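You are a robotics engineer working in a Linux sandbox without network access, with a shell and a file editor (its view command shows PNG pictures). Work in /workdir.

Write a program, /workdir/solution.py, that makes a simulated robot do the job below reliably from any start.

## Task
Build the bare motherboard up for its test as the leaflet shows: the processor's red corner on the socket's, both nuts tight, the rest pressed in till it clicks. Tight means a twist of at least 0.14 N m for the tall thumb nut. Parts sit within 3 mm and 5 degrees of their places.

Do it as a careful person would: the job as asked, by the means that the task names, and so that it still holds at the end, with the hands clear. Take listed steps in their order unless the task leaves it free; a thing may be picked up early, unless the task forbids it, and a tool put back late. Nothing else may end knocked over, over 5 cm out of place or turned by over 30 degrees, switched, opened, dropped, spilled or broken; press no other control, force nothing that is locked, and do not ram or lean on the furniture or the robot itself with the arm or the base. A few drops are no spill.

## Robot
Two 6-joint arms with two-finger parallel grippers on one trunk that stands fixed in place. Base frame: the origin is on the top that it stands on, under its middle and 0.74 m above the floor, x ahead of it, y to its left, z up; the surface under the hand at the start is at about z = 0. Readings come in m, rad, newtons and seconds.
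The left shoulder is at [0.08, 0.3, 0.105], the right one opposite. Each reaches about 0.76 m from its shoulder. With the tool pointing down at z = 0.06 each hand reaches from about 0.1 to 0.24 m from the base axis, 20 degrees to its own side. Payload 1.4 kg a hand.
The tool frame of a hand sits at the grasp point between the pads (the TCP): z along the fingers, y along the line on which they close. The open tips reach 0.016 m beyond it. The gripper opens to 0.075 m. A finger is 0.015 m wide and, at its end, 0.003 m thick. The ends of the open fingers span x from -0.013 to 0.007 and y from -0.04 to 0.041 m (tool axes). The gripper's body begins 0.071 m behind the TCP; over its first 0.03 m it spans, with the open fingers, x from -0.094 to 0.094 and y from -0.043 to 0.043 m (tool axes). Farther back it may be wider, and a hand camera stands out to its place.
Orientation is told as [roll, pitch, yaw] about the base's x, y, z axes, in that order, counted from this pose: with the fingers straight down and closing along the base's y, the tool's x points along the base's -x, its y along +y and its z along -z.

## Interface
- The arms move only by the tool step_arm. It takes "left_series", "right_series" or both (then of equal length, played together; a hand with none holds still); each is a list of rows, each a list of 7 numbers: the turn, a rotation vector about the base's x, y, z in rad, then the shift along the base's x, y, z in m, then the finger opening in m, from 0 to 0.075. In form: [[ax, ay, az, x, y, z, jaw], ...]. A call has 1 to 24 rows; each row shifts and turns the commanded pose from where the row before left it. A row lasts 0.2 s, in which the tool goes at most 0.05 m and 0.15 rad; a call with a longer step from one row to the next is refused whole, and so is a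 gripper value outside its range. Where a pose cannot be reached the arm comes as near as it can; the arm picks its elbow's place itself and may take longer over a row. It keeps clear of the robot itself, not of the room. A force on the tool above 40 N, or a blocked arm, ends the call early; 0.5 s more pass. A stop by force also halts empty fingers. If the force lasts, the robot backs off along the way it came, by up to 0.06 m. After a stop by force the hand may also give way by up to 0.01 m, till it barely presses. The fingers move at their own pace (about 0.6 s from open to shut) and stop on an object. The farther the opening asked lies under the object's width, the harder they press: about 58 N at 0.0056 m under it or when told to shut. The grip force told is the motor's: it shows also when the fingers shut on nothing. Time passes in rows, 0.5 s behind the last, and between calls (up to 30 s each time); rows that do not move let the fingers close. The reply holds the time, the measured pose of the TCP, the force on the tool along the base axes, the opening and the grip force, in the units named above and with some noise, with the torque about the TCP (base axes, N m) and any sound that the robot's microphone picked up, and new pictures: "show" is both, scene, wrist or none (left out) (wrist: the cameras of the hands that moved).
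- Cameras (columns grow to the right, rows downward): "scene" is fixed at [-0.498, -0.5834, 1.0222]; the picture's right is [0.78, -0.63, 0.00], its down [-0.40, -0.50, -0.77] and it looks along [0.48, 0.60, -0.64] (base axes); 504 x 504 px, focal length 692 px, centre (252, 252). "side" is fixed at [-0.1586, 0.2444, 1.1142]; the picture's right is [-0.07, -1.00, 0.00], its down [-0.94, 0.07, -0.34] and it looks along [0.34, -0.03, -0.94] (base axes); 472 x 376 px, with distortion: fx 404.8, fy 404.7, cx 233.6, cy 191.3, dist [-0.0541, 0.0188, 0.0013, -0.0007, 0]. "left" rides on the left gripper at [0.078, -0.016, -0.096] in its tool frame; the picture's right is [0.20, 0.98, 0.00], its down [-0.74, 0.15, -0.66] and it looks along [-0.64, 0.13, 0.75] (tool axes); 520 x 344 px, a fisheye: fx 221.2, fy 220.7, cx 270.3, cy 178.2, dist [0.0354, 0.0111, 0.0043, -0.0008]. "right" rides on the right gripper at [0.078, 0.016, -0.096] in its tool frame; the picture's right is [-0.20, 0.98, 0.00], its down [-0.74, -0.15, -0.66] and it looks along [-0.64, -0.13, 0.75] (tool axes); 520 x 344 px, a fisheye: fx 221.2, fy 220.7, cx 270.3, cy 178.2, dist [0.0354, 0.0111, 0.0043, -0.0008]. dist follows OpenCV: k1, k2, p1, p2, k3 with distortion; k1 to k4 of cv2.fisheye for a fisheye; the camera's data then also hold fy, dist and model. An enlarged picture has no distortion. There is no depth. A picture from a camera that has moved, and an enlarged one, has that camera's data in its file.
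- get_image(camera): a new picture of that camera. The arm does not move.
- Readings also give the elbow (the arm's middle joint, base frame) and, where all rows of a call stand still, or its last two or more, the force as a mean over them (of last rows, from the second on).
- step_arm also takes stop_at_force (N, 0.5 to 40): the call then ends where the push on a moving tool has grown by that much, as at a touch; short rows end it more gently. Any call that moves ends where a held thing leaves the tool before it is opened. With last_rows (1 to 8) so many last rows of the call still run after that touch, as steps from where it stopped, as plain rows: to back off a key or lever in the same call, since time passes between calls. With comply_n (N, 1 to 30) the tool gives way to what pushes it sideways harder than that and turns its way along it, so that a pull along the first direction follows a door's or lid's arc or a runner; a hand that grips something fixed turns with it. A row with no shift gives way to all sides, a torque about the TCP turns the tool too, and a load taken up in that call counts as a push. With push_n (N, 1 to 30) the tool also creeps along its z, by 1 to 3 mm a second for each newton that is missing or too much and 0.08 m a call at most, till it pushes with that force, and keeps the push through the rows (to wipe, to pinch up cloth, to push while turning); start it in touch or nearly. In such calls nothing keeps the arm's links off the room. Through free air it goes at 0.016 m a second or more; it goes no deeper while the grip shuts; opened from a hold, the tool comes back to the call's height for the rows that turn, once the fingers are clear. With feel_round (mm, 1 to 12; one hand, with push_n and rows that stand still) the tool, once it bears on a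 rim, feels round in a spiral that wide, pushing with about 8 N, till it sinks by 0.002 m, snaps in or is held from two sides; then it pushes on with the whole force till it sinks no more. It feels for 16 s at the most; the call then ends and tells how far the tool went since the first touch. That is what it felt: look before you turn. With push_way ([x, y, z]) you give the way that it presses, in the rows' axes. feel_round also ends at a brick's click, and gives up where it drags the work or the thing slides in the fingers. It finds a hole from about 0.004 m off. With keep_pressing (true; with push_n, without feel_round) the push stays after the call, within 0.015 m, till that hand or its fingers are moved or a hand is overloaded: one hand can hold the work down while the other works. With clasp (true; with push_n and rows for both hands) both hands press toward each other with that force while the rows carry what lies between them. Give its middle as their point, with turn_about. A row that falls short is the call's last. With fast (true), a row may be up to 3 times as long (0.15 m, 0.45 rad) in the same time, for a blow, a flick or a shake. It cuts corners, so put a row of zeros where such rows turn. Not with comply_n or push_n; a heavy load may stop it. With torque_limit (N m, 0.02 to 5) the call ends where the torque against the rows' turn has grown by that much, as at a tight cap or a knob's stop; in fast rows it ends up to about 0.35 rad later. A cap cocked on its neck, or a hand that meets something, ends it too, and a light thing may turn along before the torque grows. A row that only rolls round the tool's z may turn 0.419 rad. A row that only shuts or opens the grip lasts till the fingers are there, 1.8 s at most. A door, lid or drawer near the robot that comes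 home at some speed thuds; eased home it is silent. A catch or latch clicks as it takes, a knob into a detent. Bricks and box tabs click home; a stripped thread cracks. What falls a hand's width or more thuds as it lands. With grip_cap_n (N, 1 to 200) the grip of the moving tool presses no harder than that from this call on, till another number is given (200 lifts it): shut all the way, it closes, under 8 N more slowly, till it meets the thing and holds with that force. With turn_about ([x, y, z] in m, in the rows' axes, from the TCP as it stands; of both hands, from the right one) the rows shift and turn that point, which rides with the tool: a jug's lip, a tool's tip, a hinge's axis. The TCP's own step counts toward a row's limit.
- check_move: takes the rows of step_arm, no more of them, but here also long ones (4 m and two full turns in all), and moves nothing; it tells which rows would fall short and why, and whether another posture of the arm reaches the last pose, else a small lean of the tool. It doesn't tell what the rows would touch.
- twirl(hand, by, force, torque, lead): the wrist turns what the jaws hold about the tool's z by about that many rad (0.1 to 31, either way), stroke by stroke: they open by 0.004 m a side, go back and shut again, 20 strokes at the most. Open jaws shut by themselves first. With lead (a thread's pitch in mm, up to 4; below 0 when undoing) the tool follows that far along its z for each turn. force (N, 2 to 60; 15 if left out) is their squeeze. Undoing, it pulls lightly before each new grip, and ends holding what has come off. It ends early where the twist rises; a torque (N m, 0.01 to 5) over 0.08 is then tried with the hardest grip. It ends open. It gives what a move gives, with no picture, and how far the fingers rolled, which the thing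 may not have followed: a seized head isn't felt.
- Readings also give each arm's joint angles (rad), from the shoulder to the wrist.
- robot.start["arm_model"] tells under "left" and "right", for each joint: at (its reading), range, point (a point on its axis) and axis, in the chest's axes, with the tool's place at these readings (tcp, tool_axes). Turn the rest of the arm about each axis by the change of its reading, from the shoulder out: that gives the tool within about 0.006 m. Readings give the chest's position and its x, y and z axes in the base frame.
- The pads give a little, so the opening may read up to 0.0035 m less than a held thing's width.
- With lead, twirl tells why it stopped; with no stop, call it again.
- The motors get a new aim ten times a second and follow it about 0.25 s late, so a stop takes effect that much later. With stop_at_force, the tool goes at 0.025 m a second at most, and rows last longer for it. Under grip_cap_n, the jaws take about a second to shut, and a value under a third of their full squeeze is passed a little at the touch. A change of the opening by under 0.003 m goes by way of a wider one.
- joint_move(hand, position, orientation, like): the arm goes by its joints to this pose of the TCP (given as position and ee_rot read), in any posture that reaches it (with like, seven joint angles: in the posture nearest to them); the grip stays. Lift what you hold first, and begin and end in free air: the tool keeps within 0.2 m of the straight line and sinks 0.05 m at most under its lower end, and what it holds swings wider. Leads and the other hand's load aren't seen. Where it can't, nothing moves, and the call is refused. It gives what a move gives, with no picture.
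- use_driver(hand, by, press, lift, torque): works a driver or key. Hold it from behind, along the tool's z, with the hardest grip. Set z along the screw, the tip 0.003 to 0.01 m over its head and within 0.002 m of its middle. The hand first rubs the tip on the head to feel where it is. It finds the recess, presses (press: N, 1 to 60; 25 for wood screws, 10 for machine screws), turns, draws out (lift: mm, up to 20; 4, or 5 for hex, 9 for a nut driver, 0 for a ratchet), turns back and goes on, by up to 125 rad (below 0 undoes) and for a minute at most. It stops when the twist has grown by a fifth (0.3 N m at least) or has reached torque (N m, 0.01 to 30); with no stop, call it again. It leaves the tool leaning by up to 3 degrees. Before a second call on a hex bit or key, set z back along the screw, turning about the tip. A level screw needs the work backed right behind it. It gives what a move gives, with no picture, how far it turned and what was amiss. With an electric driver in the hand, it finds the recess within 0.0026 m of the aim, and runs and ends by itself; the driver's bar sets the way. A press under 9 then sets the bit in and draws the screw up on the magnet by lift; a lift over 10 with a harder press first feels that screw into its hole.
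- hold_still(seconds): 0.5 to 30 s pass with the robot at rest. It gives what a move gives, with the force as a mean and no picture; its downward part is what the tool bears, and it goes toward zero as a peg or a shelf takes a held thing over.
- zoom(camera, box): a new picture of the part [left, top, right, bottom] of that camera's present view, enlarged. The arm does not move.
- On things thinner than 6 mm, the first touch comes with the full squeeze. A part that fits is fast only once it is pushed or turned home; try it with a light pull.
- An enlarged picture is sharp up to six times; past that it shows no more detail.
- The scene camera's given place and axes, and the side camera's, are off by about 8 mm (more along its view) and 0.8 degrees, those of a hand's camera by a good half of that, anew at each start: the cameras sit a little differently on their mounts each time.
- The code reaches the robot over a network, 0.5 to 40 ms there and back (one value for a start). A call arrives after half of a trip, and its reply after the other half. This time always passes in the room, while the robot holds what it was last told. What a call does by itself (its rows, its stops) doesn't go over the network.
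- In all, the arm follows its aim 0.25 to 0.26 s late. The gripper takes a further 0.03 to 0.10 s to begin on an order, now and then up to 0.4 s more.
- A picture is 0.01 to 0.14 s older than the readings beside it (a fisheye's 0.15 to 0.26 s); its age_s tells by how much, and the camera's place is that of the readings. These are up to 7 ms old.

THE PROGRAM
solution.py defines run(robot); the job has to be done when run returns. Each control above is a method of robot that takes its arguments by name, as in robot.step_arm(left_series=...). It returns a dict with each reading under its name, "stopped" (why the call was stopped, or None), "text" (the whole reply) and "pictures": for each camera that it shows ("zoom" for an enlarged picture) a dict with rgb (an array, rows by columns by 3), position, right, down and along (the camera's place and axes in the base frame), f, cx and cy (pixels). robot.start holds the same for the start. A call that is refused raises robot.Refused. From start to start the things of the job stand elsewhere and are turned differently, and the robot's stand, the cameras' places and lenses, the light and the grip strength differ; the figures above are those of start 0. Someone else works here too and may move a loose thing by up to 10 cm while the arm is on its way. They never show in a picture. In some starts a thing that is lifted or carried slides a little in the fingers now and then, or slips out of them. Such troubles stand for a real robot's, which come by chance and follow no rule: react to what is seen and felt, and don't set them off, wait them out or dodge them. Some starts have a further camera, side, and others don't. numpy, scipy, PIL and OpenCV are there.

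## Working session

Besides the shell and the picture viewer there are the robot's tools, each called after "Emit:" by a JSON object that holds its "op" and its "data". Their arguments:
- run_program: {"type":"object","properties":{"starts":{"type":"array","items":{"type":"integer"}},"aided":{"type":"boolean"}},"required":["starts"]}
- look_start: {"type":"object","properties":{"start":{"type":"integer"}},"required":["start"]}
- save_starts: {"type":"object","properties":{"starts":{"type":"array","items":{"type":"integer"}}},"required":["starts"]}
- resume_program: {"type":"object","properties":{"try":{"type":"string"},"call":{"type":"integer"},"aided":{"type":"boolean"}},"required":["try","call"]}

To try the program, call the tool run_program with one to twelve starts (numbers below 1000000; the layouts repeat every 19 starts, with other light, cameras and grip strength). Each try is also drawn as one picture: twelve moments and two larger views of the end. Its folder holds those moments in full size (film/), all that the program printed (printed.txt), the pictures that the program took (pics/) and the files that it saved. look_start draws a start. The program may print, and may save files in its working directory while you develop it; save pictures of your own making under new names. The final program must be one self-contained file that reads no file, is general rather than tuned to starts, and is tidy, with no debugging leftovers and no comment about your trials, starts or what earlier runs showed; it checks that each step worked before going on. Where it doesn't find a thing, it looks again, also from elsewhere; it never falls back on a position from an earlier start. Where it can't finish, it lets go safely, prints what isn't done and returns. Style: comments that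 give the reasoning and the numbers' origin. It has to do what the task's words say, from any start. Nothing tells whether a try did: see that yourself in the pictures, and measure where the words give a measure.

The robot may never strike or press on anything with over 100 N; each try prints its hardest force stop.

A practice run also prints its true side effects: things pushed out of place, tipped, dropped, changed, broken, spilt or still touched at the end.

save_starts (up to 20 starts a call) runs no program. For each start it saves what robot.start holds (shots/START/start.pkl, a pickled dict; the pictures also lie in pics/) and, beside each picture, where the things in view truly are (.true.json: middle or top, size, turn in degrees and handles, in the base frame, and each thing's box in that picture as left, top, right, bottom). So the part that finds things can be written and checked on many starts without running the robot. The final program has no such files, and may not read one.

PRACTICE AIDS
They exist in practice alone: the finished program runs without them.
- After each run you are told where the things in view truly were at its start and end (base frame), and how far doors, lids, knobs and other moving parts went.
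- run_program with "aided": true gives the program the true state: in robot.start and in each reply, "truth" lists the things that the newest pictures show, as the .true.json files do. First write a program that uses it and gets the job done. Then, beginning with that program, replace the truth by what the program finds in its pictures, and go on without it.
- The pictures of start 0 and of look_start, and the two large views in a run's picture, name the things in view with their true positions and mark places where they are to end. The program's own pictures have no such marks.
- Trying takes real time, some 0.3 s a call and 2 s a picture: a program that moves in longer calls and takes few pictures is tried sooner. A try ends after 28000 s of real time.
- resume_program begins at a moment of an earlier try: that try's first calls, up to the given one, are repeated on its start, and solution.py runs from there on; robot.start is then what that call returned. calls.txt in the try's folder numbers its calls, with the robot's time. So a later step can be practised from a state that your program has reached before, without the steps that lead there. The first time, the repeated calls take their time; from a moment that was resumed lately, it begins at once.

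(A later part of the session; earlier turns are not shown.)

```bash
cd /workdir && cat src/f_parts.py src/g_calibration.py src/h_edges.py
```

```text
from e_hand import *


# ---------------------------------------------------------------------------------------------
# The parts, measured from close pictures. A part's origin is the middle of what goes into its
# socket, at the bottom; its axes are the world's once it sits as the leaflet shows.
# ---------------------------------------------------------------------------------------------

def pinch(axis, low, high, depths, cost=0.0, spins=1):
    """Grips on two opposite faces of a box (mm): from all round the closing axis, at its middle
    and near its ends, with the fingertips each of these depths in. A round part has several spins.

    Each grip is a tool pose in the part's axes, a width and a cost, which grows as the pads cover
    less of the faces."""
    middle, half = (np.add(high, low) / 2) * MM, (np.subtract(high, low) / 2) * MM
    length = np.eye(3)[np.argmax(half * (1 - axis))]
    ends = (0, 1, -1) if half @ length > 20 * MM else (0,)
    pad = np.array(list(itertools.product(np.arange(-6, 7), [0], np.arange(0.25, 16, 0.5)))) * MM
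    for angle, end, depth in itertools.product(np.arange(24) * 15 * DEG, ends, depths):
        way = rot(axis * angle) @ length
        aim = end * length * (half @ length - 9 * MM)
        entry = np.min((half + aim * np.sign(way)) / np.maximum(np.abs(way), 1e-9))
        place = aim + way * (depth * MM - entry - TIP)
        for y in (axis, -axis):
            tool = pose(place, np.c_[np.cross(y, way), y, way])
            area = 0.5 * (np.abs(apply(tool, pad)) < half).all(1).sum()
            if area > 8 and end * (way @ length) < 0.8:
                for spin in np.arange(spins) * np.pi / spins:
                    yield (turned(Z * spin) @ shifted(tool, middle), 2 * half @ axis,
                           cost + 4 / np.sqrt(area))


class Kind:
    """A sort of part. `turns` is how many turns about z leave it looking the same, `entry` how far
    above its seat (mm) it first meets its socket or studs, `drop` how far above it may be let go,
    and `stands` whether it stands firmly on the table."""

    def __init__(self, name, solids, pinches, seats, entry, turns=2, drop=0, stands=False):
        self.name, self.shape, self.pinches = name, Shape(solids, 0.6), pinches
        self.seats, self.entry, self.drop, self.stands = np.array(seats) * MM, entry * MM, drop * MM, stands
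        self.turns = turned(np.outer(np.arange(turns) * 2 * np.pi / turns, Z))

    @cached_property
    def grips(self):
        """Tool poses, widths and costs of the grips in which only the pads touch the part."""
        tools, widths, costs = map(np.array, zip(*itertools.chain(*self.pinches)))
        part = [(self.shape, np.eye(4))]
        # Opened by 2 mm a side, all of the hand should be that far from the part.
        gap = clearance(hand_centres(tools, widths + 4 * MM), HAND_RADII, part, 2 * MM) / MM
        lever = norm(np.cross(apply(tools, 0.7 * TIP * Z) - self.shape.middle, tools[:, :3, 1]))
        costs = costs + lever / 0.1 + 0.5 * (2 - gap)
        return tools[gap > 0.5], widths[gap > 0.5], costs[gap > 0.5]


def heat_sink(length, width, height, fins, colour):
    solids = block(0, 0, length, width, 0, 4, colour)
    for k, y in enumerate(np.linspace(0.55 - width / 2, width / 2 - 0.55, fins)):
        solids += block(0, y, length, 1.1, 4, height, colour, share=0.15 if 0 < k < fins - 1 else 1)
    return solids


def socket_frame():
    solids = rim(0, 0, 45.3, 45.3, 6.55, 6.5, 9, 'red')
    for way in (1, -1):
        solids += box(-26, 26, 22.65 * way, 52 * way, 0, 9, 'red')
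        solids += box(22.65 * way, 26 * way, -22.65, 22.65, 0, 9, 'red')
        solids += rod(0, 44 * way, 4.8, -0.05, 9.05, 'black')
    return solids


def card(tongue, left, right, top, colour):
    return (block(0, 0, tongue, 3, 0, 8, 'gold') + box(left, right, -0.8, 0.8, 8, top, colour)
            + box(right, right + 1, -8, 8, 8, top + 4, 'metal'))


def both_ways(half_x, half_y, z0, z1, depths, costs=(0, 0)):
    return [pinch(axis, (-half_x, -half_y, z0), (half_x, half_y, z1), depths, cost)
            for axis, cost in zip((X, Y), costs)]


LONG_SINK = Kind('long heat sink', heat_sink(14, 56, 22, 19, 'purple'),
                 both_ways(7, 28, 0, 22, (7, 13), (0, 0.5))
                 + [pinch(Z, (-7, -28, 0), (7, 28, 22), (10,), 0.3)],
                 [(55, -40, 32.4)], entry=3, stands=True)
SQUARE_SINK = Kind('square heat sink', heat_sink(32, 32, 17, 11, 'gold'),
                   both_ways(16, 16, 0, 17, (6, 11)) + [pinch(Z, (-16, -16, 0), (16, 16, 17), (6, 11))],
                   [(-68, 86, 32.4)], entry=3, stands=True)
PROCESSOR = Kind('processor',
                 block(0, 0, 38, 38, 0, 2.3, 'green') + block(0, 0, 29.7, 29.7, 2.3, 6, 'metal')
                 + prism([(-14.6, 14.6), (-14.6, 5.6), (-5.6, 14.6)], 6, 6.1, 'red'),
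                 both_ways(14.85, 14.85, 2.3, 6, (3.1,)) + both_ways(14.85, 14.85, 2.3, 6, (1.5,), (4, 4))
                 + both_ways(19, 19, 0, 2.3, (1.8, 4), (1, 1)),
                 [(6, -40, 35)], entry=2.1, turns=1, stands=True)
FRAME = Kind('socket frame', socket_frame(),
             [pinch(X, (-26, -52, 0), (26, 52, 9), (4.5, 7.5))]
             + [pinch(Z, (-19, y, 0), (19, y + 28, 9), (10,)) for y in (-52, 24)],
             [(6, -40, 31)], entry=27, drop=5, stands=True)
COOLER = Kind('cooler',
              block(0, 0, 30, 30, 0, 3, 'metal') + block(0, 0, 16, 104, 3, 6.1, 'metal')
              + block(0, 0, 50.3, 50, 6.1, 27.9, 'metal') + rim(0, 0, 53.4, 53.4, 1.4, 23.9, 32, 'black')
              + rod(0, 44, 5, 2.95, 6.15, 'black') + rod(0, -44, 5, 2.95, 6.15, 'black'),
              both_ways(26.7, 26.7, 23.9, 32, (9,)), [(6, -40, 41)], entry=14, stands=True)
NUT = Kind('thumb nut',
           rod(0, 0, 9.3, 0, 26.1, 'gold') + rod(0, 0, 18.1, 26.1, 37, 'gold')
           + rod(0, 0, 4.6, -0.05, 37.05, 'black'),
           [pinch(X, (-9, -2, 26.1), (9, 2, 37), (9,), spins=6),
            pinch(X, (-4.6, -2, 0), (4.6, 2, 20), (6, 10), 0.2, spins=6)],
           [(6, 4, 47.1), (6, -84, 47.1)], entry=11, turns=12)
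FAN = Kind('fan',
           prism([(a * x, b * y) for a in (1, -1) for b in (1, -1)
                  for x, y in ((25, 22), (24.6, 23.5), (23.5, 24.6), (22, 25))], 0, 15, 'black')
           + rod(0, 0, 47.2, 14, 15.05, 'black') + rod(0, 0, 14.8, 14, 15.1, 'white', share=0),
           both_ways(25, 25, 0, 15, (5.5, 9)), [(6, -40, 69)], entry=4, turns=4, stands=True)
MEMORY = Kind('memory stick',
              block(0, 0, 1.6, 133, 0, 8.5, 'green') + block(0, 0, 5.2, 133, 8.5, 34, 'metal')
              + box(-2.65, 2.65, -60.3, -8.4, 14.5, 27.3, 'red')
              + box(-2.5, 2.5, -66, -47.3, 33, 34.05, 'red'),
              [pinch(X, (-2.6, -50, 8.5), (2.6, 50, 34), (9, 15)),
               pinch(Z, (-2.6, -50, 0), (2.6, 50, 34), (4.6,), 1)],
              [(-52, -40, 32), (-75, -40, 32)], entry=7, turns=1)
BOOT_STICK = Kind('boot stick',
                  block(0, 0, 4.6, 12, 0, 11.5, 'metal') + block(0, 0, 7.9, 17, 11.5, 44, 'gold', fillet=1.5),
                  both_ways(4, 8.5, 26, 44, (6.5, 12), (0, 0.1)) + both_ways(4, 8.5, 11.5, 24, (6.5,)),
                  [(-22, 36, 32)], entry=7)
BUTTON = Kind('start button',
              block(0, 0, 5, 8, 0, 11.6, 'black') + block(0, 0, 15, 15, 11.6, 23.6, 'white', fillet=1)
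              + rod(0, 0, 10, 23.6, 26, 'red'),
              both_ways(7.5, 7.5, 11.6, 23.6, (6, 10)) + both_ways(2.5, 4, 0, 9, (7,), (0.3, 0.5)),
              [(-18, 101, 32)], entry=7)
BUZZER = Kind('buzzer',
              block(0, 0, 2.7, 10, 0, 13.9, 'black') + rod(0, 0, 13, 13.9, 24, 'black')
              + rod(0, 0, 2.5, 23, 24.05, 'metal'),
              [pinch(X, (-6.5, -2, 13.9), (6.5, 2, 24), (6, 9), spins=6),
               pinch(X, (-1.35, -5, 0), (1.35, 5, 10), (6, 9), 0.2),
               pinch(Y, (-1.35, -5, 0), (1.35, 5, 10), (5, 9), 0.4)],
              [(-78, 50, 32)], entry=7)
GRAPHICS_CARD = Kind('graphics card',
                     card(84, -52.2, 80.2, 63.7, 'red') + box(-42, 50, 0.8, 11.5, 13.9, 59.4, 'black')
                     + box(62, 80.2, 0.8, 6, 23.5, 51.7, 'blue')
                     + sum((block(x, -1.3, 12.3, 1, 35.4, 47.8, 'black') for x in (-38, -18, 26, 46)), []),
                     [pinch(Y, (-42, -0.8, 13.9), (50, 11.5, 59.4), (9,)),
                      pinch(Z, (-42, 0.8, 13.9), (50, 11.5, 59.4), (8.5,)),
                      pinch(Z, (-42, -1.5, 0), (42, 1.5, 63.7), (5, 9), 0.2)],
                     [(12, 62, 34)], entry=8, turns=1)
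NETWORK_CARD = Kind('network card',
                    card(21, -30, 46, 52, 'green') + box(-16, 0, 0.8, 2.5, 23.8, 38, 'black')
                    + box(6, 18, 0.8, 4.1, 21.8, 36, 'black') + box(28, 46, 0.8, 7.1, 19.8, 36, 'metal'),
                    [pinch(Y, (-30, -0.8, 38), (42, 0.8, 52), (8, 11.5)),
                     pinch(Y, (-30, -0.8, 8), (-12, 0.8, 36), (10,)),
                     pinch(Z, (-30, -1.5, 8), (-13, 1.5, 52), (3, 6), 0.2),
                     pinch(Z, (-10, -1.5, 0), (10, 1.5, 52), (4, 7), 0.2),
                     pinch(Z, (14, -1.5, 8), (42, 1.5, 52), (4, 6.5), 0.2)],
                    [(46, 100, 34)], entry=8, turns=1)

# The leaflet's steps 2 to 10, in their order.
KINDS = [LONG_SINK, SQUARE_SINK, PROCESSOR, FRAME, COOLER, NUT, FAN, MEMORY, BOOT_STICK, BUTTON,
         BUZZER, GRAPHICS_CARD, NETWORK_CARD]
from f_parts import *


# ---------------------------------------------------------------------------------------------
# Where a hand truly is
# ---------------------------------------------------------------------------------------------

class Calibration:
    """Turns an arm's read posture into the true pose of its tool in the world.

    The unknowns are the arm's mount, the hand's mount and, for each joint, an offset, a slow wave,
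    the sag under the arm's weight and the play. They are fitted to every pose that a picture of
    the board has given so far."""

    # Expected size of each unknown (rad, m, rad per N m): the task's figures for the mounts and
    # offsets, the rest from comparing readings with pictures.
    SPREAD = np.r_[[0.01, 0.01, 0.04], [0.02, 0.02, 0.005], [0.006] * 3, [0.0015] * 3,
                   [0.03] * 6, [0.004] * 12,
                   [1e-4, 0.001, 0.003, 0.007, 0.007, 0.007], [0.002] * 6]
    # Rough masses (kg) of upper arm, forearm, the two wrist links and the hand.
    MASSES = (1.2, 1.0, 0.47, 0.4, 0.6)

    def __init__(self, linkage, eye):
        self.linkage, self.eye = linkage, eye
        self.told_base = np.eye(4)
        self.values = np.zeros(len(self.SPREAD))
        self.covariance = np.diag(self.SPREAD ** 2)
        self.sights = []

    def base(self, values=None):
        values = self.values if values is None else values
        foot = pose(self.linkage.foot)
        return self.told_base @ nudged(foot, values[..., :6]) @ inv(foot)

    def hand(self, values=None):
        return nudged(np.eye(4), (self.values if values is None else values)[..., 6:12])

    def joint_errors(self, q, came=0.0, values=None):
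        """True less read angles. `came` is the way the yaw joint, which bears no weight, last went."""
        values = self.values if values is None else values
        tool, points, axes = self.linkage.chain(q)
        centres = [(points[..., k, :] + points[..., k + 1, :]) / 2 for k in (1, 2, 3, 4)]
        centres.append(apply(tool, np.array([-0.035, 0, -0.09])))
        load = np.zeros_like(q)
        for k, (mass, centre) in enumerate(zip(self.MASSES, centres)):
            moment = np.cross(centre[..., None, :] - points, -9.81 * mass * Z)
            load[..., :k + 2] += dot(moment, axes)[..., :k + 2]
        play = np.tanh(load / 0.1)
        play[..., 0] = -came
        terms = np.stack([np.ones_like(q), np.sin(q), np.cos(q), load, play], -2)
        return (terms * values[..., 12:].reshape(values.shape[:-1] + (5, 6))).sum(-2)

    def tool(self, q, came=0.0, values=None):
        true = q + self.joint_errors(q, came, values)
        return self.base(values) @ self.linkage.tool(true) @ self.hand(values)

    def camera(self, q, came=0.0, values=None):
        return self.tool(q, came, values) @ self.eye

    def posture(self, tool):
        """The read posture that truly puts the tool at this pose, and its room."""
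        true, exists = self.linkage.solve(inv(self.base()) @ tool @ inv(self.hand()))
        q = true - self.joint_errors(true)
        return q, np.where(exists, np.minimum(self.linkage.room(true), self.linkage.room(q)), -1.0)

    def varied(self):
        """The values, then the values with each one changed a little."""
        return self.values + 1e-6 * np.eye(len(self.values) + 1, len(self.values), -1)

    def camera_covariance(self, q, came):
        cameras = self.camera(q, came, self.varied())
        slopes = step_between(cameras[0], cameras[1:]) / 1e-6
        return slopes.T @ self.covariance @ slopes

    def learn(self):
        """Least squares over all sights; one that disagrees with the rest loses its weight."""
        q, came, cameras, whiten = map(np.array, zip(*self.sights))
        for _ in range(3):
            misses = step_between(cameras, self.camera(q, came, self.varied()[:, None]))
            misses = np.einsum('nij,vnj->vni', whiten, misses)
            slopes = (misses[1:] - misses[0]) / 1e-6
            change = np.zeros(len(self.values))
            weights = np.ones(misses.shape[1])
            for _ in range(4):
                weighted = (slopes * weights[:, None]).reshape(len(change), -1)
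                normal = weighted @ slopes.reshape(len(change), -1).T + np.diag(self.SPREAD ** -2.0)
                self.covariance = np.linalg.inv(normal)
                change = -self.covariance @ (weighted @ misses[0].ravel() + self.values / self.SPREAD ** 2)
                left = misses[0] + np.einsum('v,vni->ni', change, slopes)
                weights = 1 / (1 + dot(left, left) / 20)
            self.values = self.values + change
            if np.abs(change).max() < 0.002:
                break
from g_calibration import *


# ---------------------------------------------------------------------------------------------
# Measuring: a shape's edges are fitted to the edges in a picture.
# ---------------------------------------------------------------------------------------------

def camera_pose(picture):
    axes = np.array([picture['right'], picture['down'], picture['along']]).T
    return pose(picture['position'], Rotation.from_matrix(axes).as_matrix())


class View:
    """An enlarged picture with its camera's pose in the world and that pose's covariance.

    `blockers` lists the (shape, pose) of known things that may stand in front of what is sought."""

    def __init__(self, picture, camera, doubt, blockers=()):
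        self.rgb, self.f = picture['rgb'], picture['f']
        self.centre = np.array([picture['cx'], picture['cy']]) - 0.5
        self.size = np.array(self.rgb.shape[1::-1])
        self.camera, self.doubt, self.blockers = camera, doubt, list(blockers)
        self.smooth = cv2.GaussianBlur(self.rgb.astype(np.float32), (0, 0), 0.8)
        # Most of a picture is plain, so its median slope is the slope of its grain.
        self.grain = float(np.median(norm(self.smooth[2::7, ::7] - self.smooth[:-2:7, ::7]))) / 2

    @property
    def eye(self):
        return self.camera[:3, 3]

    def pixels(self, points):
        local = (points - self.eye) @ self.camera[:3, :3]
        return self.centre + self.f * local[..., :2] / np.maximum(local[..., 2:], 1e-3)

    def holds(self, pixels, border=3):
        return ((pixels > border) & (pixels < self.size - 1 - border)).all(-1)

    def blocked(self, points):
        """Which points known things hide. What a point merely rests on does not count."""
        return hidden(points + 4 * MM * unit(self.eye - points), self.eye, self.blockers, 0.5 * MM)

    def edges_of(self, shape, frame, most):
        """Visible edge points: their numbers, pixels, normals in the picture, and how many pixels
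        a step of the pose moves each along its normal."""
        eye = apply(inv(frame), self.eye)
        index, points, _ = shape.facing_edges(eye)
        points = apply(frame, points)
        pixels = self.pixels(points)
        keep = np.flatnonzero(self.holds(pixels))[:3 * most]
        keep = keep[~shape.hides(shape.edge_points[index[keep]], eye)]
        keep = keep[~self.blocked(points[keep])][:most]
        index, points, pixels = index[keep], points[keep], pixels[keep]
        across = np.cross(points - self.eye, shape.edge_ways[index] @ frame[:3, :3].T)
        normals = across @ self.camera[:3, :2]
        depth = (points - self.eye) @ self.camera[:3, 2]
        across *= (self.f / depth / norm(normals))[:, None]
        return index, pixels, unit(normals), np.c_[np.cross(points - frame[:3, 3], across), across]

    def steps_near(self, pixels, normals, reach):
        """The clearest steps of colour along each normal: their offsets and clearness (0 to 1)."""
        offsets = np.arange(-reach - 2, reach + 3)
        line = pixels[:, None] + normals[:, None] * offsets[:, None]
        along = normals[:, None, ::-1] * [1, -1]
        left, middle, right = (cv2.remap(self.smooth, (line + k * along).astype(np.float32), None,
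                                         cv2.INTER_LINEAR, borderMode=cv2.BORDER_REPLICATE)
                               for k in (-2, 0, 2))
        profile = (left + middle + right) / 3
        # A slope along the edge belongs to some other edge that crosses it.
        slope = norm(profile[:, 2:] - profile[:, :-2]) / 2 - norm(left - right)[:, 1:-1] / 6
        before, here, after = slope[:, :-2], slope[:, 1:-1], slope[:, 2:]
        faint = 1.5 * self.grain + 0.015 * (norm(profile[:, 2:-2]) + 20)
        clear = np.where((here > before) & (here >= after), np.maximum(here, 0) / faint, 0) ** 2
        exact = offsets[2:-2] + 0.5 * (before - after) / np.minimum(before + after - 2 * here, -1e-6)
        best = np.argsort(-clear, 1)[:, :3 + reach // 8]
        clear = np.take_along_axis(clear, best, 1)
        return np.where(clear > 0, np.take_along_axis(exact, best, 1), 0), clear / (clear + 1)


def nearest_steps(offsets, clear, expected, width):
    """For each edge point, the offset of the picture's step near the expected one, and its weight."""
    weights = clear * np.exp(-0.5 * ((offsets - expected[..., None]) / width) ** 2)
    total = weights.sum(-1)
    return (weights * offsets).sum(-1) / (total + 1e-9), total / (total + 0.15)


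def fit_edges(view, shape, guess, doubt, tries=40, most=400):
    """The shape's pose as this view has it, its covariance, and the share of edges that were found.

    The search begins as wide as the doubt, from many random poses, and narrows down."""
    prior, frame = np.linalg.inv(doubt), guess
    starts = np.random.default_rng(0).multivariate_normal(np.zeros(6), doubt, tries + 1)
    starts[0] = 0
    reaches = None
    while reaches != []:
        _, pixels, normals, slopes = view.edges_of(shape, frame, most)
        if len(pixels) < 20:
            return guess, doubt, 0.0
        if reaches is None:
            widest = np.clip(3 * np.sqrt(dot(slopes @ doubt, slopes).mean()), 5, 64)
            reaches = [int(widest / 2.5 ** k) for k in range(4) if widest / 2.5 ** k >= 5] + [4, 3]
        reach = reaches.pop(0)
        offsets, clear = view.steps_near(pixels, normals, reach)
        pull = prior @ step_between(guess, frame)
        products = (slopes[:, :, None] * slopes[:, None]).reshape(len(slopes), -1)
        # Points of one edge share their errors: all together count as some 40 free ones.
        share = min(1.0, 40 / len(slopes))
        steps = starts
        for width in np.geomspace(max(reach / (4 if len(starts) > 1 else 2.5), 1), max(reach / 12, 0.9), 7):
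            found, weights = nearest_steps(offsets, clear, steps @ slopes.T, width)
            scaled = weights * share / (0.6 * width) ** 2
            normal = (scaled @ products).reshape(-1, 6, 6) + prior
            steps = np.linalg.solve(normal, ((scaled * found) @ slopes - pull)[..., None])[..., 0]
        best = np.argmax(weights.mean(1) - 0.002 * dot(steps @ prior, steps))
        frame, starts = nudged(frame, steps[best]), starts[:1]
    return frame, np.linalg.inv(normal[best]), weights[best].mean() / 0.87


def measure(views, shape, guess, doubt, tries=40):
    """A pose from several views, each trusted only as far as its camera's pose is known."""
    frame, qualities = guess, []
    for view in views:
        loose = doubt + carried(view.doubt, frame[:3, 3] - view.eye)
        seen, left, quality = fit_edges(view, shape, frame, loose, tries)
        qualities.append(quality)
        if quality > 0.25:
            gain = doubt @ np.linalg.inv(loose)
            frame = nudged(frame, gain @ step_between(frame, seen))
            doubt = doubt - gain @ (loose - left) @ gain.T
    return frame, (doubt + doubt.T) / 2, np.array(qualities)
```

```bash
cd /workdir && cat src/j_arm.py src/k_bench.py
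```

```text
from h_edges import *


# ---------------------------------------------------------------------------------------------
# Moving an arm and looking with its camera
# ---------------------------------------------------------------------------------------------

class Trouble(Exception):
    """A step did not work. What was in hand is made safe, and the step is begun anew."""


class Arm:
    """An arm of the bench.

    `aim` and `read` are its commanded and read tool poses in the base frame, `tool` the true one
    in the world. `load` is the thing in its fingers and `hold` that thing's pose in the tool."""

    # Drawn back and high, out of the way of the cameras and of the other arm.
    RESTING = np.array([0, -0.45, 1.5, 1.35, 0, 0])
    # About how far (m) a radian of each joint moves the farthest part of the hand.
    LEVERS = np.array([0.45, 0.45, 0.35, 0.25, 0.2, 0.14])
    # The joints' stiffness (N m per rad), from the torques read while pressing.
    STIFFNESS = np.array([80, 80, 80, 10, 10, 10])
    # What the calibration leaves unexplained, at the tool.
    WOBBLE = spread(0.002, 0.4 * MM)

    def __init__(self, bench, side):
        start = bench.robot.start
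        self.bench, self.side, self.lens = bench, side, start['pictures'][side]
        self.linkage = Linkage(start['arm_model'][side], np.array(start['chest position']))
        eye = inv(read_pose(start, side)) @ camera_pose(self.lens)
        self.calibration = Calibration(self.linkage, eye)
        self.q, self.came = self.linkage.solve(read_pose(start, side))[0], 0.0
        self.note(start)
        self.aim, self.jaw, self.adrift = self.read, self.opening, False
        self.load = self.hold = None

    def note(self, reply):
        self.read, self.opening = read_pose(reply, self.side), reply[self.side + '_opening']
        self.twist = reply[self.side + '_torque'][2]
        q = self.linkage.solve(self.read)[0]
        self.came = np.clip(self.came + (q[0] - self.q[0]) / 0.003, -1, 1)
        self.q, self.tool = q, self.calibration.tool(q, self.came)

    def skeleton(self, q):
        """The tool's pose, and shoulder, elbow, the forearm's two ends and the swing motor's."""
        true, base = q + self.calibration.joint_errors(q), self.calibration.base()
        tool, points, axes = self.linkage.chain(true)
        shoulder, elbow, pitch, wrist = (points[..., k, :] for k in (1, 2, 3, 4))
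        crook = elbow + 0.06 * np.cross(unit(pitch - elbow), axes[..., 2, :])
        joints = np.stack([shoulder, elbow, crook, pitch, wrist - 0.065 * axes[..., 4, :], wrist], -2)
        return base @ tool @ self.calibration.hand(), apply(base, joints)

    def bodies(self):
        """The arm as something that is in the way."""
        joints = self.skeleton(self.q)[1]
        links = [(shape, pose(joints[k], facing(joints[k + 1] - joints[k])))
                 for k, shape in ((0, LINK), (2, LINK), (4, MOTOR))]
        return hand_bodies(self.tool, self.opening) + links

    def clearance(self, q, opening, bodies, most=10 * MM, loaded=False):
        """The least distance of the arm in these postures from the bodies and from itself."""
        tool, joints = self.skeleton(q)
        hand, links = hand_centres(tool, opening), LINK_BALLS @ joints
        centres, radii = [hand, links], [HAND_RADII, np.full(len(LINK_BALLS), LINK_RADIUS)]
        if loaded and self.load:
            centres.append(apply(tool @ self.hold, self.load.shape.edge_points[:150]))
            radii.append(np.zeros(centres[-1].shape[-2]))
        own = norm(hand[..., OUTER_BALLS, None, :] - links[..., None, :7, :]) - LINK_RADIUS
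        own = (own.min(-1) - HAND_RADII[OUTER_BALLS]).min(-1)
        return np.minimum(own, clearance(np.concatenate(centres, -2), np.concatenate(radii), bodies, most))

    def play(self, aims, **options):
        """Sends these aims as rows, with the fingers told to be at `jaw`."""
        aims = np.array([self.aim, *aims])
        rows = [[*map(float, step), float(np.clip(self.jaw, 0, WIDEST))]
                for step in step_between(aims[:-1], aims[1:])]
        for first in range(0, len(rows), 24):
            options[self.side + '_series'] = rows[first:first + 24]
            reply = self.bench.call('step_arm', **options)
            if reply['stopped']:
                self.aim, self.adrift = self.read, True
                raise Trouble(reply['stopped'])
        self.aim = aims[-1]

    def renew_aim(self):
        """Rows only add to the commanded pose, and a stop leaves it in doubt. A joint move to where
        the hand already is states it outright."""
        reply = self.bench.call('hold_still', seconds=0.5)
        self.aim = self.read
        try:
            self.bench.call('joint_move', hand=self.side, position=list(reply[self.side + '_position']),
                            orientation=list(reply[self.side + '_ee_rot']),
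                            like=list(reply[self.side + '_joint angles']))
        except self.bench.robot.Refused:
            return
        self.adrift = False

    def follow(self, postures):
        """Goes through postures by straight joint moves, in rows a tenth short of their limits."""
        aims = []
        for start, end in zip([self.linkage.solve(self.aim)[0], *postures], postures):
            for count in itertools.count(1):
                tools = self.linkage.tool(np.linspace(start, end, count + 1))
                shift, turn = gap_between(tools[:-1], tools[1:])
                if shift.max() < 0.045 and turn.max() < 0.135:
                    break
            # A short last row lets the lagging arm catch up before it turns a corner.
            aims += [*tools[1:-1], self.linkage.tool(end + (start - end) * 0.2 / count), tools[-1]]
        self.play(aims)

    def slide(self, aim, pace=15 * MM, rest=0):
        """Moves the aim along a straight line at this pace a row, and rests there for some rows."""
        step = step_between(self.aim, aim)
        count = int(max(norm(step[3:]) / pace, norm(step[:3]) / 0.1)) + 1
        self.play([*nudged(self.aim, np.outer(np.arange(count) + 1, step / count))] + [aim] * rest)

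    def route(self, goal, margin):
        """Postures that lead to the goal this far clear of everything, or less near tight ends.

        Two trees of straight moves grow from the ends, toward random postures, till they meet."""
        bodies, ends = self.bench.bodies(self) + self.bench.unseen, np.array([self.q, goal])
        opening = self.opening if self.load else max(self.opening, self.jaw)
        tight = self.clearance(ends, opening, bodies, margin, True) - 1 * MM

        def advance(a, b):
            q = np.linspace(a, b, int(np.abs(a - b) @ self.LEVERS / margin) + 2)
            wanted = np.minimum((tight + 0.1 * norm((q[:, None] - ends) * self.LEVERS)).min(1), margin)
            for first in range(0, len(q), 12):
                free = self.clearance(q[first:first + 12], opening, bodies, margin, True) >= wanted[first:first + 12]
                if not free.all():
                    return q[max(first + np.argmin(free) - 2, 0)]
            return b

        if advance(self.q, goal) is goal:
            return [goal]
        random, trees = self.bench.random, [[[self.q]], [[goal]]]
        for tree in trees:
            lifted, room = self.calibration.posture(shifted(self.calibration.tool(tree[0][0]), 0.05 * Z))
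            tree += [tree[0] + [advance(tree[0][0], lifted)]] if room > 0.02 else []
        for wild in np.linspace(0.2, 1.2, 100):
            via = self.q + random.uniform(-0.1, 1.1) * (goal - self.q)
            via[1:5] += random.uniform(0.1, 2.5 * wild) * (self.RESTING - via)[1:5] / (1 + wild)
            via = np.clip(via + random.normal(size=6) * 0.3 * wild ** 2,
                          self.linkage.low + 0.1, self.linkage.high - 0.1)
            for tree in trees:
                nearest = min(tree, key=lambda path: norm((path[-1] - via) * self.LEVERS) * random.uniform(1, 2))
                tree.append(nearest + [advance(nearest[-1], via)])
            if all(tree[-1][-1] is via for tree in trees):
                path, short = trees[0][-1] + trees[1][-1][-2::-1], [0]
                while short[-1] < len(path) - 1:
                    short.append(next(k for k in range(len(path) - 1, 0, -1)
                                      if k == short[-1] + 1 or advance(path[short[-1]], path[k]) is path[k]))
                return [path[k] for k in short[1:]]
        return None

    def travel(self, goal):
        """Goes to a posture by a free way. Friction leaves a joint up to 0.03 rad short."""
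        for allowed in (0.02, 0.05, 0.05):
            if np.abs(goal - self.q).max() > allowed:
                way = self.route(goal, 15 * MM) or self.route(goal, 7 * MM)
                if not way:
                    raise Trouble('the %s arm finds no free way' % self.side)
                self.follow(way)
                if self.adrift or np.abs(goal - self.q).max() > 0.05:
                    self.bench.log('AGAIN', (goal - self.q) * 1e3)
                    self.renew_aim()
        if np.abs(goal - self.q).max() > 0.1:
            raise Trouble('the %s arm did not get where it was sent' % self.side)

    def posture(self, tool):
        q, room = self.calibration.posture(tool)
        if room < -0.05:
            raise Trouble('out of the %s arm\'s reach' % self.side)
        return q

    def glide(self, tool, pace=15 * MM):
        """A straight move to a near pose."""
        self.slide(self.linkage.tool(self.posture(tool)), pace)

    def settle(self, tool, point=TIP * Z, within=(0.6 * MM,) * 3, angle=0.008):
        """Glides to a pose and corrects until a point of the tool is that near along the world's axes.

        The joints stick and slip by some thousandths of a radian, so each correction is a new
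        throw; the demands ease a little with each."""
        self.glide(tool, 8 * MM)
        wanted = self.aim
        for tries in range(20):
            miss = (apply(tool, point) - apply(self.tool, point)) / within
            if max(norm(miss[:2]), abs(miss[2]), gap_between(self.tool, tool)[1] / angle) < 1 + tries / 10:
                return
            here = self.linkage.tool(self.calibration.posture(self.tool)[0])
            self.slide(nudged(self.aim, step_between(here, wanted)))
            if gap_between(self.aim, wanted)[0] > 10 * MM:
                break
        raise Trouble('the %s hand is held off its place' % self.side)

    def leaning(self, tool, point, force):
        """The aim with which a point of the tool, held at this pose, presses with this force alone.

        The wrist is far softer than the rest, so an aim that is merely too deep would tip the hand."""
        q = self.posture(tool)
        read, points, axes = self.linkage.chain(q)
        torques = force @ np.cross(axes, apply(read, point) - points).T
        return self.linkage.tool(q + torques / self.STIFFNESS)

    def set_jaw(self, jaw, **options):
        self.jaw = jaw
        self.play([self.aim] * 2, **options)

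    def view(self, points, *sought):
        """An enlarged picture that takes in these points."""
        self.bench.wait()
        camera = self.tool @ self.calibration.eye
        local = apply(inv(camera), points)
        flat = np.clip(local[:, :2] / np.maximum(local[:, 2:], 0.01), -1.1, 1.1)
        corners = np.array(list(itertools.product(*zip(flat.min(0), flat.max(0)))))
        angle = np.arctan(norm(corners))[:, None]
        bent = unit(corners) * angle * (1 + self.lens['dist'][0] * angle ** 2) * self.lens['f']
        # The enlarged picture spans the box's corners, so the innermost of them bound the box.
        left, top, right, bottom = bent[:2, 0].max(), bent[::2, 1].max(), bent[2:, 0].min(), bent[1::2, 1].min()
        picture = self.bench.zoom(self.side, np.array([left, top]), np.array([right, bottom]))
        doubt = (self.calibration.camera_covariance(self.q, self.came)
                 + carried(self.WOBBLE, camera[:3, 3] - self.tool[:3, 3]))
        blockers = self.bench.bodies(self, *sought) + hand_bodies(self.tool, self.opening)[:2]
        return View(picture, camera, doubt, blockers)

    def viewpoint(self, points, distance, earlier=(), sought=()):
        """The best posture from which to see these points, and its cost.

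        Best is near to the present posture, about that far off, unlike the earlier eyes, and not
        from straight above, where flat faces glare."""
        random, count, target = self.bench.random, 4000, points.mean(0)
        out = target - apply(self.bench.base, self.linkage.foot)
        angles = random.normal(size=(3, count, 1)) * [[[0.5]], [[0.4]], [[1.3]]]
        turns = (rot(Z * np.arctan2(out[1], out[0])) @ rot(Y * (angles[0] - 0.25)) @ rot(X * angles[1])
                 @ rot(Z * angles[2]) @ np.diag([-1.0, 1, -1]))
        # The camera sees past its own fingertips from 0.25 rad above its axis on.
        rays = unit(random.uniform((-0.3, -0.65, 1), (0.3, -0.4, 1), (count, 3)))
        far = np.exp(random.uniform(-0.4, 1.1, count) * random.random(count))
        ahead = apply(self.calibration.eye, rays * (distance * far)[:, None])
        tools = pose(target - np.einsum('nij,nj->ni', turns, ahead), turns)
        q, room = self.calibration.posture(tools)
        eyes = apply(tools, self.calibration.eye[:3, 3])
        ways = unit(eyes - target)
        costs = (1.5 * norm((q - self.q) * self.LEVERS) + 2 * np.abs(np.log(far))
                 + 4 * (np.arcsin(ways[:, 2]) - 55 * DEG) ** 2 + np.where(room > 0.1, 0, np.inf))
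        for eye in earlier:
            costs += 2 * np.exp(-(norm(ways - unit(eye - target)) / 0.5) ** 2)
        best = np.argsort(costs)[:min(np.isfinite(costs).sum(), 150)]
        bodies = self.bench.bodies(self) + self.bench.unseen
        gaps = self.clearance(q[best], max(self.opening, self.jaw), bodies, 20 * MM, True)
        best = best[gaps >= 20 * MM][:20]
        if not len(best):
            return None, np.inf
        blockers = self.bench.bodies(self, *sought)
        costs = costs[best] + [4 * hidden(points, eye, blockers).mean() for eye in eyes[best]]
        return q[best[np.argmin(costs)]], costs.min()

    def learn_from(self, view, tries=40):
        """Fits the board in a view. Gives its pose there, and improves the calibration by it."""
        seen, left, quality = fit_edges(view, BOARD, np.eye(4), carried(view.doubt, -view.eye), tries, 700)
        if quality < 0.45:
            return None
        camera = inv(seen) @ view.camera
        doubt = carried(left, view.eye) + carried(self.WOBBLE, view.eye - self.tool[:3, 3])
        self.calibration.sights.append((self.q, self.came, camera, whitener(doubt)))
        self.calibration.learn()
        self.tool = self.calibration.tool(self.q, self.came)
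        return self.tool @ self.calibration.eye @ inv(camera)

    def find_fingers(self):
        """Sets the camera's place on the hand by a look at the fingers, wide and nearly shut."""
        eye = self.calibration.eye
        views = []
        for jaw in (WIDEST, 20 * MM):
            self.set_jaw(jaw)
            shape = hand_bodies(self.tool, self.opening)[0][0]
            view = self.view(apply(self.tool, around(shape.corners[shape.corners[:, 2] > -0.02], 10 * MM)))
            view.camera, view.blockers = eye, [(PALM, np.eye(4))]
            views.append((view, shape))
        frame, doubt = np.eye(4), carried(spread(0.003, 5 * MM), -eye[:3, 3])
        for view, shape in views:
            frame, doubt, quality = fit_edges(view, shape, frame, 2 * doubt, 300)
        if quality > 0.4:
            self.calibration.eye = inv(frame) @ eye
        return quality > 0.4
from j_arm import *


# ---------------------------------------------------------------------------------------------
# The bench: the robot, and what is known of the things on the table
# ---------------------------------------------------------------------------------------------

class Thing:
    """One part: its pose and that pose's covariance where known, and its seat once it is fitted."""

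    def __init__(self, kind):
        self.kind, self.shape, self.name = kind, kind.shape, kind.name
        self.pose = self.doubt = self.seat = None

    def points(self, reach=0.0):
        return around(apply(self.pose, self.shape.edge_points[:40]), reach)


class Bench:
    def __init__(self, robot):
        self.robot, self.random = robot, np.random.default_rng(0)
        self.arms = [Arm(self, side) for side in ('left', 'right')]
        self.things = [Thing(kind) for kind in KINDS for _ in kind.seats]
        self.base, self.still, self.clicks = np.eye(4), True, 0
        self.unseen = [(UNSEEN, np.eye(4))]

    def set_base(self, base):
        self.base = base
        for arm in self.arms:
            arm.calibration.told_base = base
            arm.tool = arm.calibration.tool(arm.q)

    def other(self, arm):
        return self.arms[arm is self.arms[0]]

    def call(self, control, **arguments):
        reply = getattr(self.robot, control)(**arguments)
        for arm in self.arms:
            arm.note(reply)
            if arm.load:
                arm.load.pose = arm.tool @ arm.hold
        self.still = control == 'hold_still'
        self.clicks += bool(re.search('heard:.*(snap|click)', reply['text']))
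        return reply

    def wait(self):
        """A hand's picture is a quarter of a second old, so the arm must have stood that long."""
        if not self.still:
            self.call('hold_still', seconds=0.5)

    def zoom(self, camera, first, last):
        """The enlarged picture between two corners, in pixels from the camera's centre."""
        lens = self.robot.start['pictures'][camera]
        centre, size = np.array([lens['cx'], lens['cy']]), np.array(lens['rgb'].shape[1::-1])
        half = np.clip((last - first) / 2, size[0] / 16, size / 2)
        middle = np.clip(centre + (first + last) / 2, half, size - half)
        box = [int(edge) for edge in np.r_[middle - half, middle + half]]
        return self.robot.zoom(camera=camera, box=box)['pictures']['zoom']

    def bodies(self, *without):
        """The (shape, pose) of everything known, but for these things, and these arms with their loads."""
        without += tuple(arm.load for arm in self.arms if arm in without)
        bodies = STATION + [(MAST, self.base)]
        for arm in self.arms:
            bodies.append((FOOT, arm.calibration.base() @ pose(arm.linkage.foot)))
            bodies += [] if arm in without else arm.bodies()
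        return bodies + [(thing.shape, thing.pose) for thing in self.things
                         if thing.pose is not None and thing not in without]

    def calibrate(self, arm):
        """Looks at the board from one side after another, till the arm's errors are known."""
        corners, eyes = BOARD.edge_points[:60], []
        for _ in range(14):
            q = arm.viewpoint(corners, 0.23, eyes)[0]
            if q is None:
                continue
            arm.travel(q)
            view = arm.view(corners)
            eyes.append(view.eye)
            arm.learn_from(view, 40 if len(arm.calibration.sights) > 2 else 300)
            if len(arm.calibration.sights) >= 8:
                return
        raise Trouble('the %s hand does not see the board well' % arm.side)

    def survey(self, arm, places):
        """Views in which each of these places shows from two sides, at a millimetre a pixel."""
        wanted, views, shown = np.ones(len(places)), [], []
        patches = norm(places[:, None] - places) < 0.13
        while (patches @ wanted).max(initial=0) > 3:
            gains = patches @ wanted
            patch = patches[np.argmax(np.sqrt(gains) - 10 * norm(places - arm.tool[:3, 3]) - 99 * (gains <= 3))]
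            patch = patch & (wanted > 0.1 * wanted[patch].max())
            earlier = [view.eye for view, mask in zip(views, shown) if mask[patch].mean() > 0.3]
            q = arm.viewpoint(places[patch], 0.27, earlier)[0]
            wanted[patch] *= 0.6
            if q is None:
                continue
            arm.travel(q)
            view = arm.view(around(places[patch], 0.08))
            mask = (view.holds(view.pixels(places), 20) & ~view.blocked(places)
                    & (norm(places - view.eye) < 1.3 * MM * view.f))
            wanted[mask] *= np.where(patch, 0.33, 0.2)[mask]
            views.append(view)
            shown.append(mask)
            self.log('survey', arm.side, patch.sum(), mask.sum(), view.f, view=view)
        self.log('covered', np.bincount(np.sum(shown, 0)) if shown else 0)
        return views

    def places(self, arm):
        """Points over the free table that are nearer to this arm than to the other."""
        places = np.array(list(itertools.product(np.arange(-270, 241, 30), np.arange(-420, 461, 30), [20]))) * MM
        fixed = [body for body in self.bodies(*self.arms) if body[0] in (SURROUNDINGS, MAST, FOOT)]
        places = places[clearance(places[:, None], 0.0, fixed) > 0]
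        places[(np.abs(places[:, :2]) < BOARD.half[:2]).all(1), 2] += PCB_TOP * MM
        own, other = (norm(places - apply(self.base, a.linkage.foot)) for a in (arm, self.other(arm)))
        return places[own < other]
```

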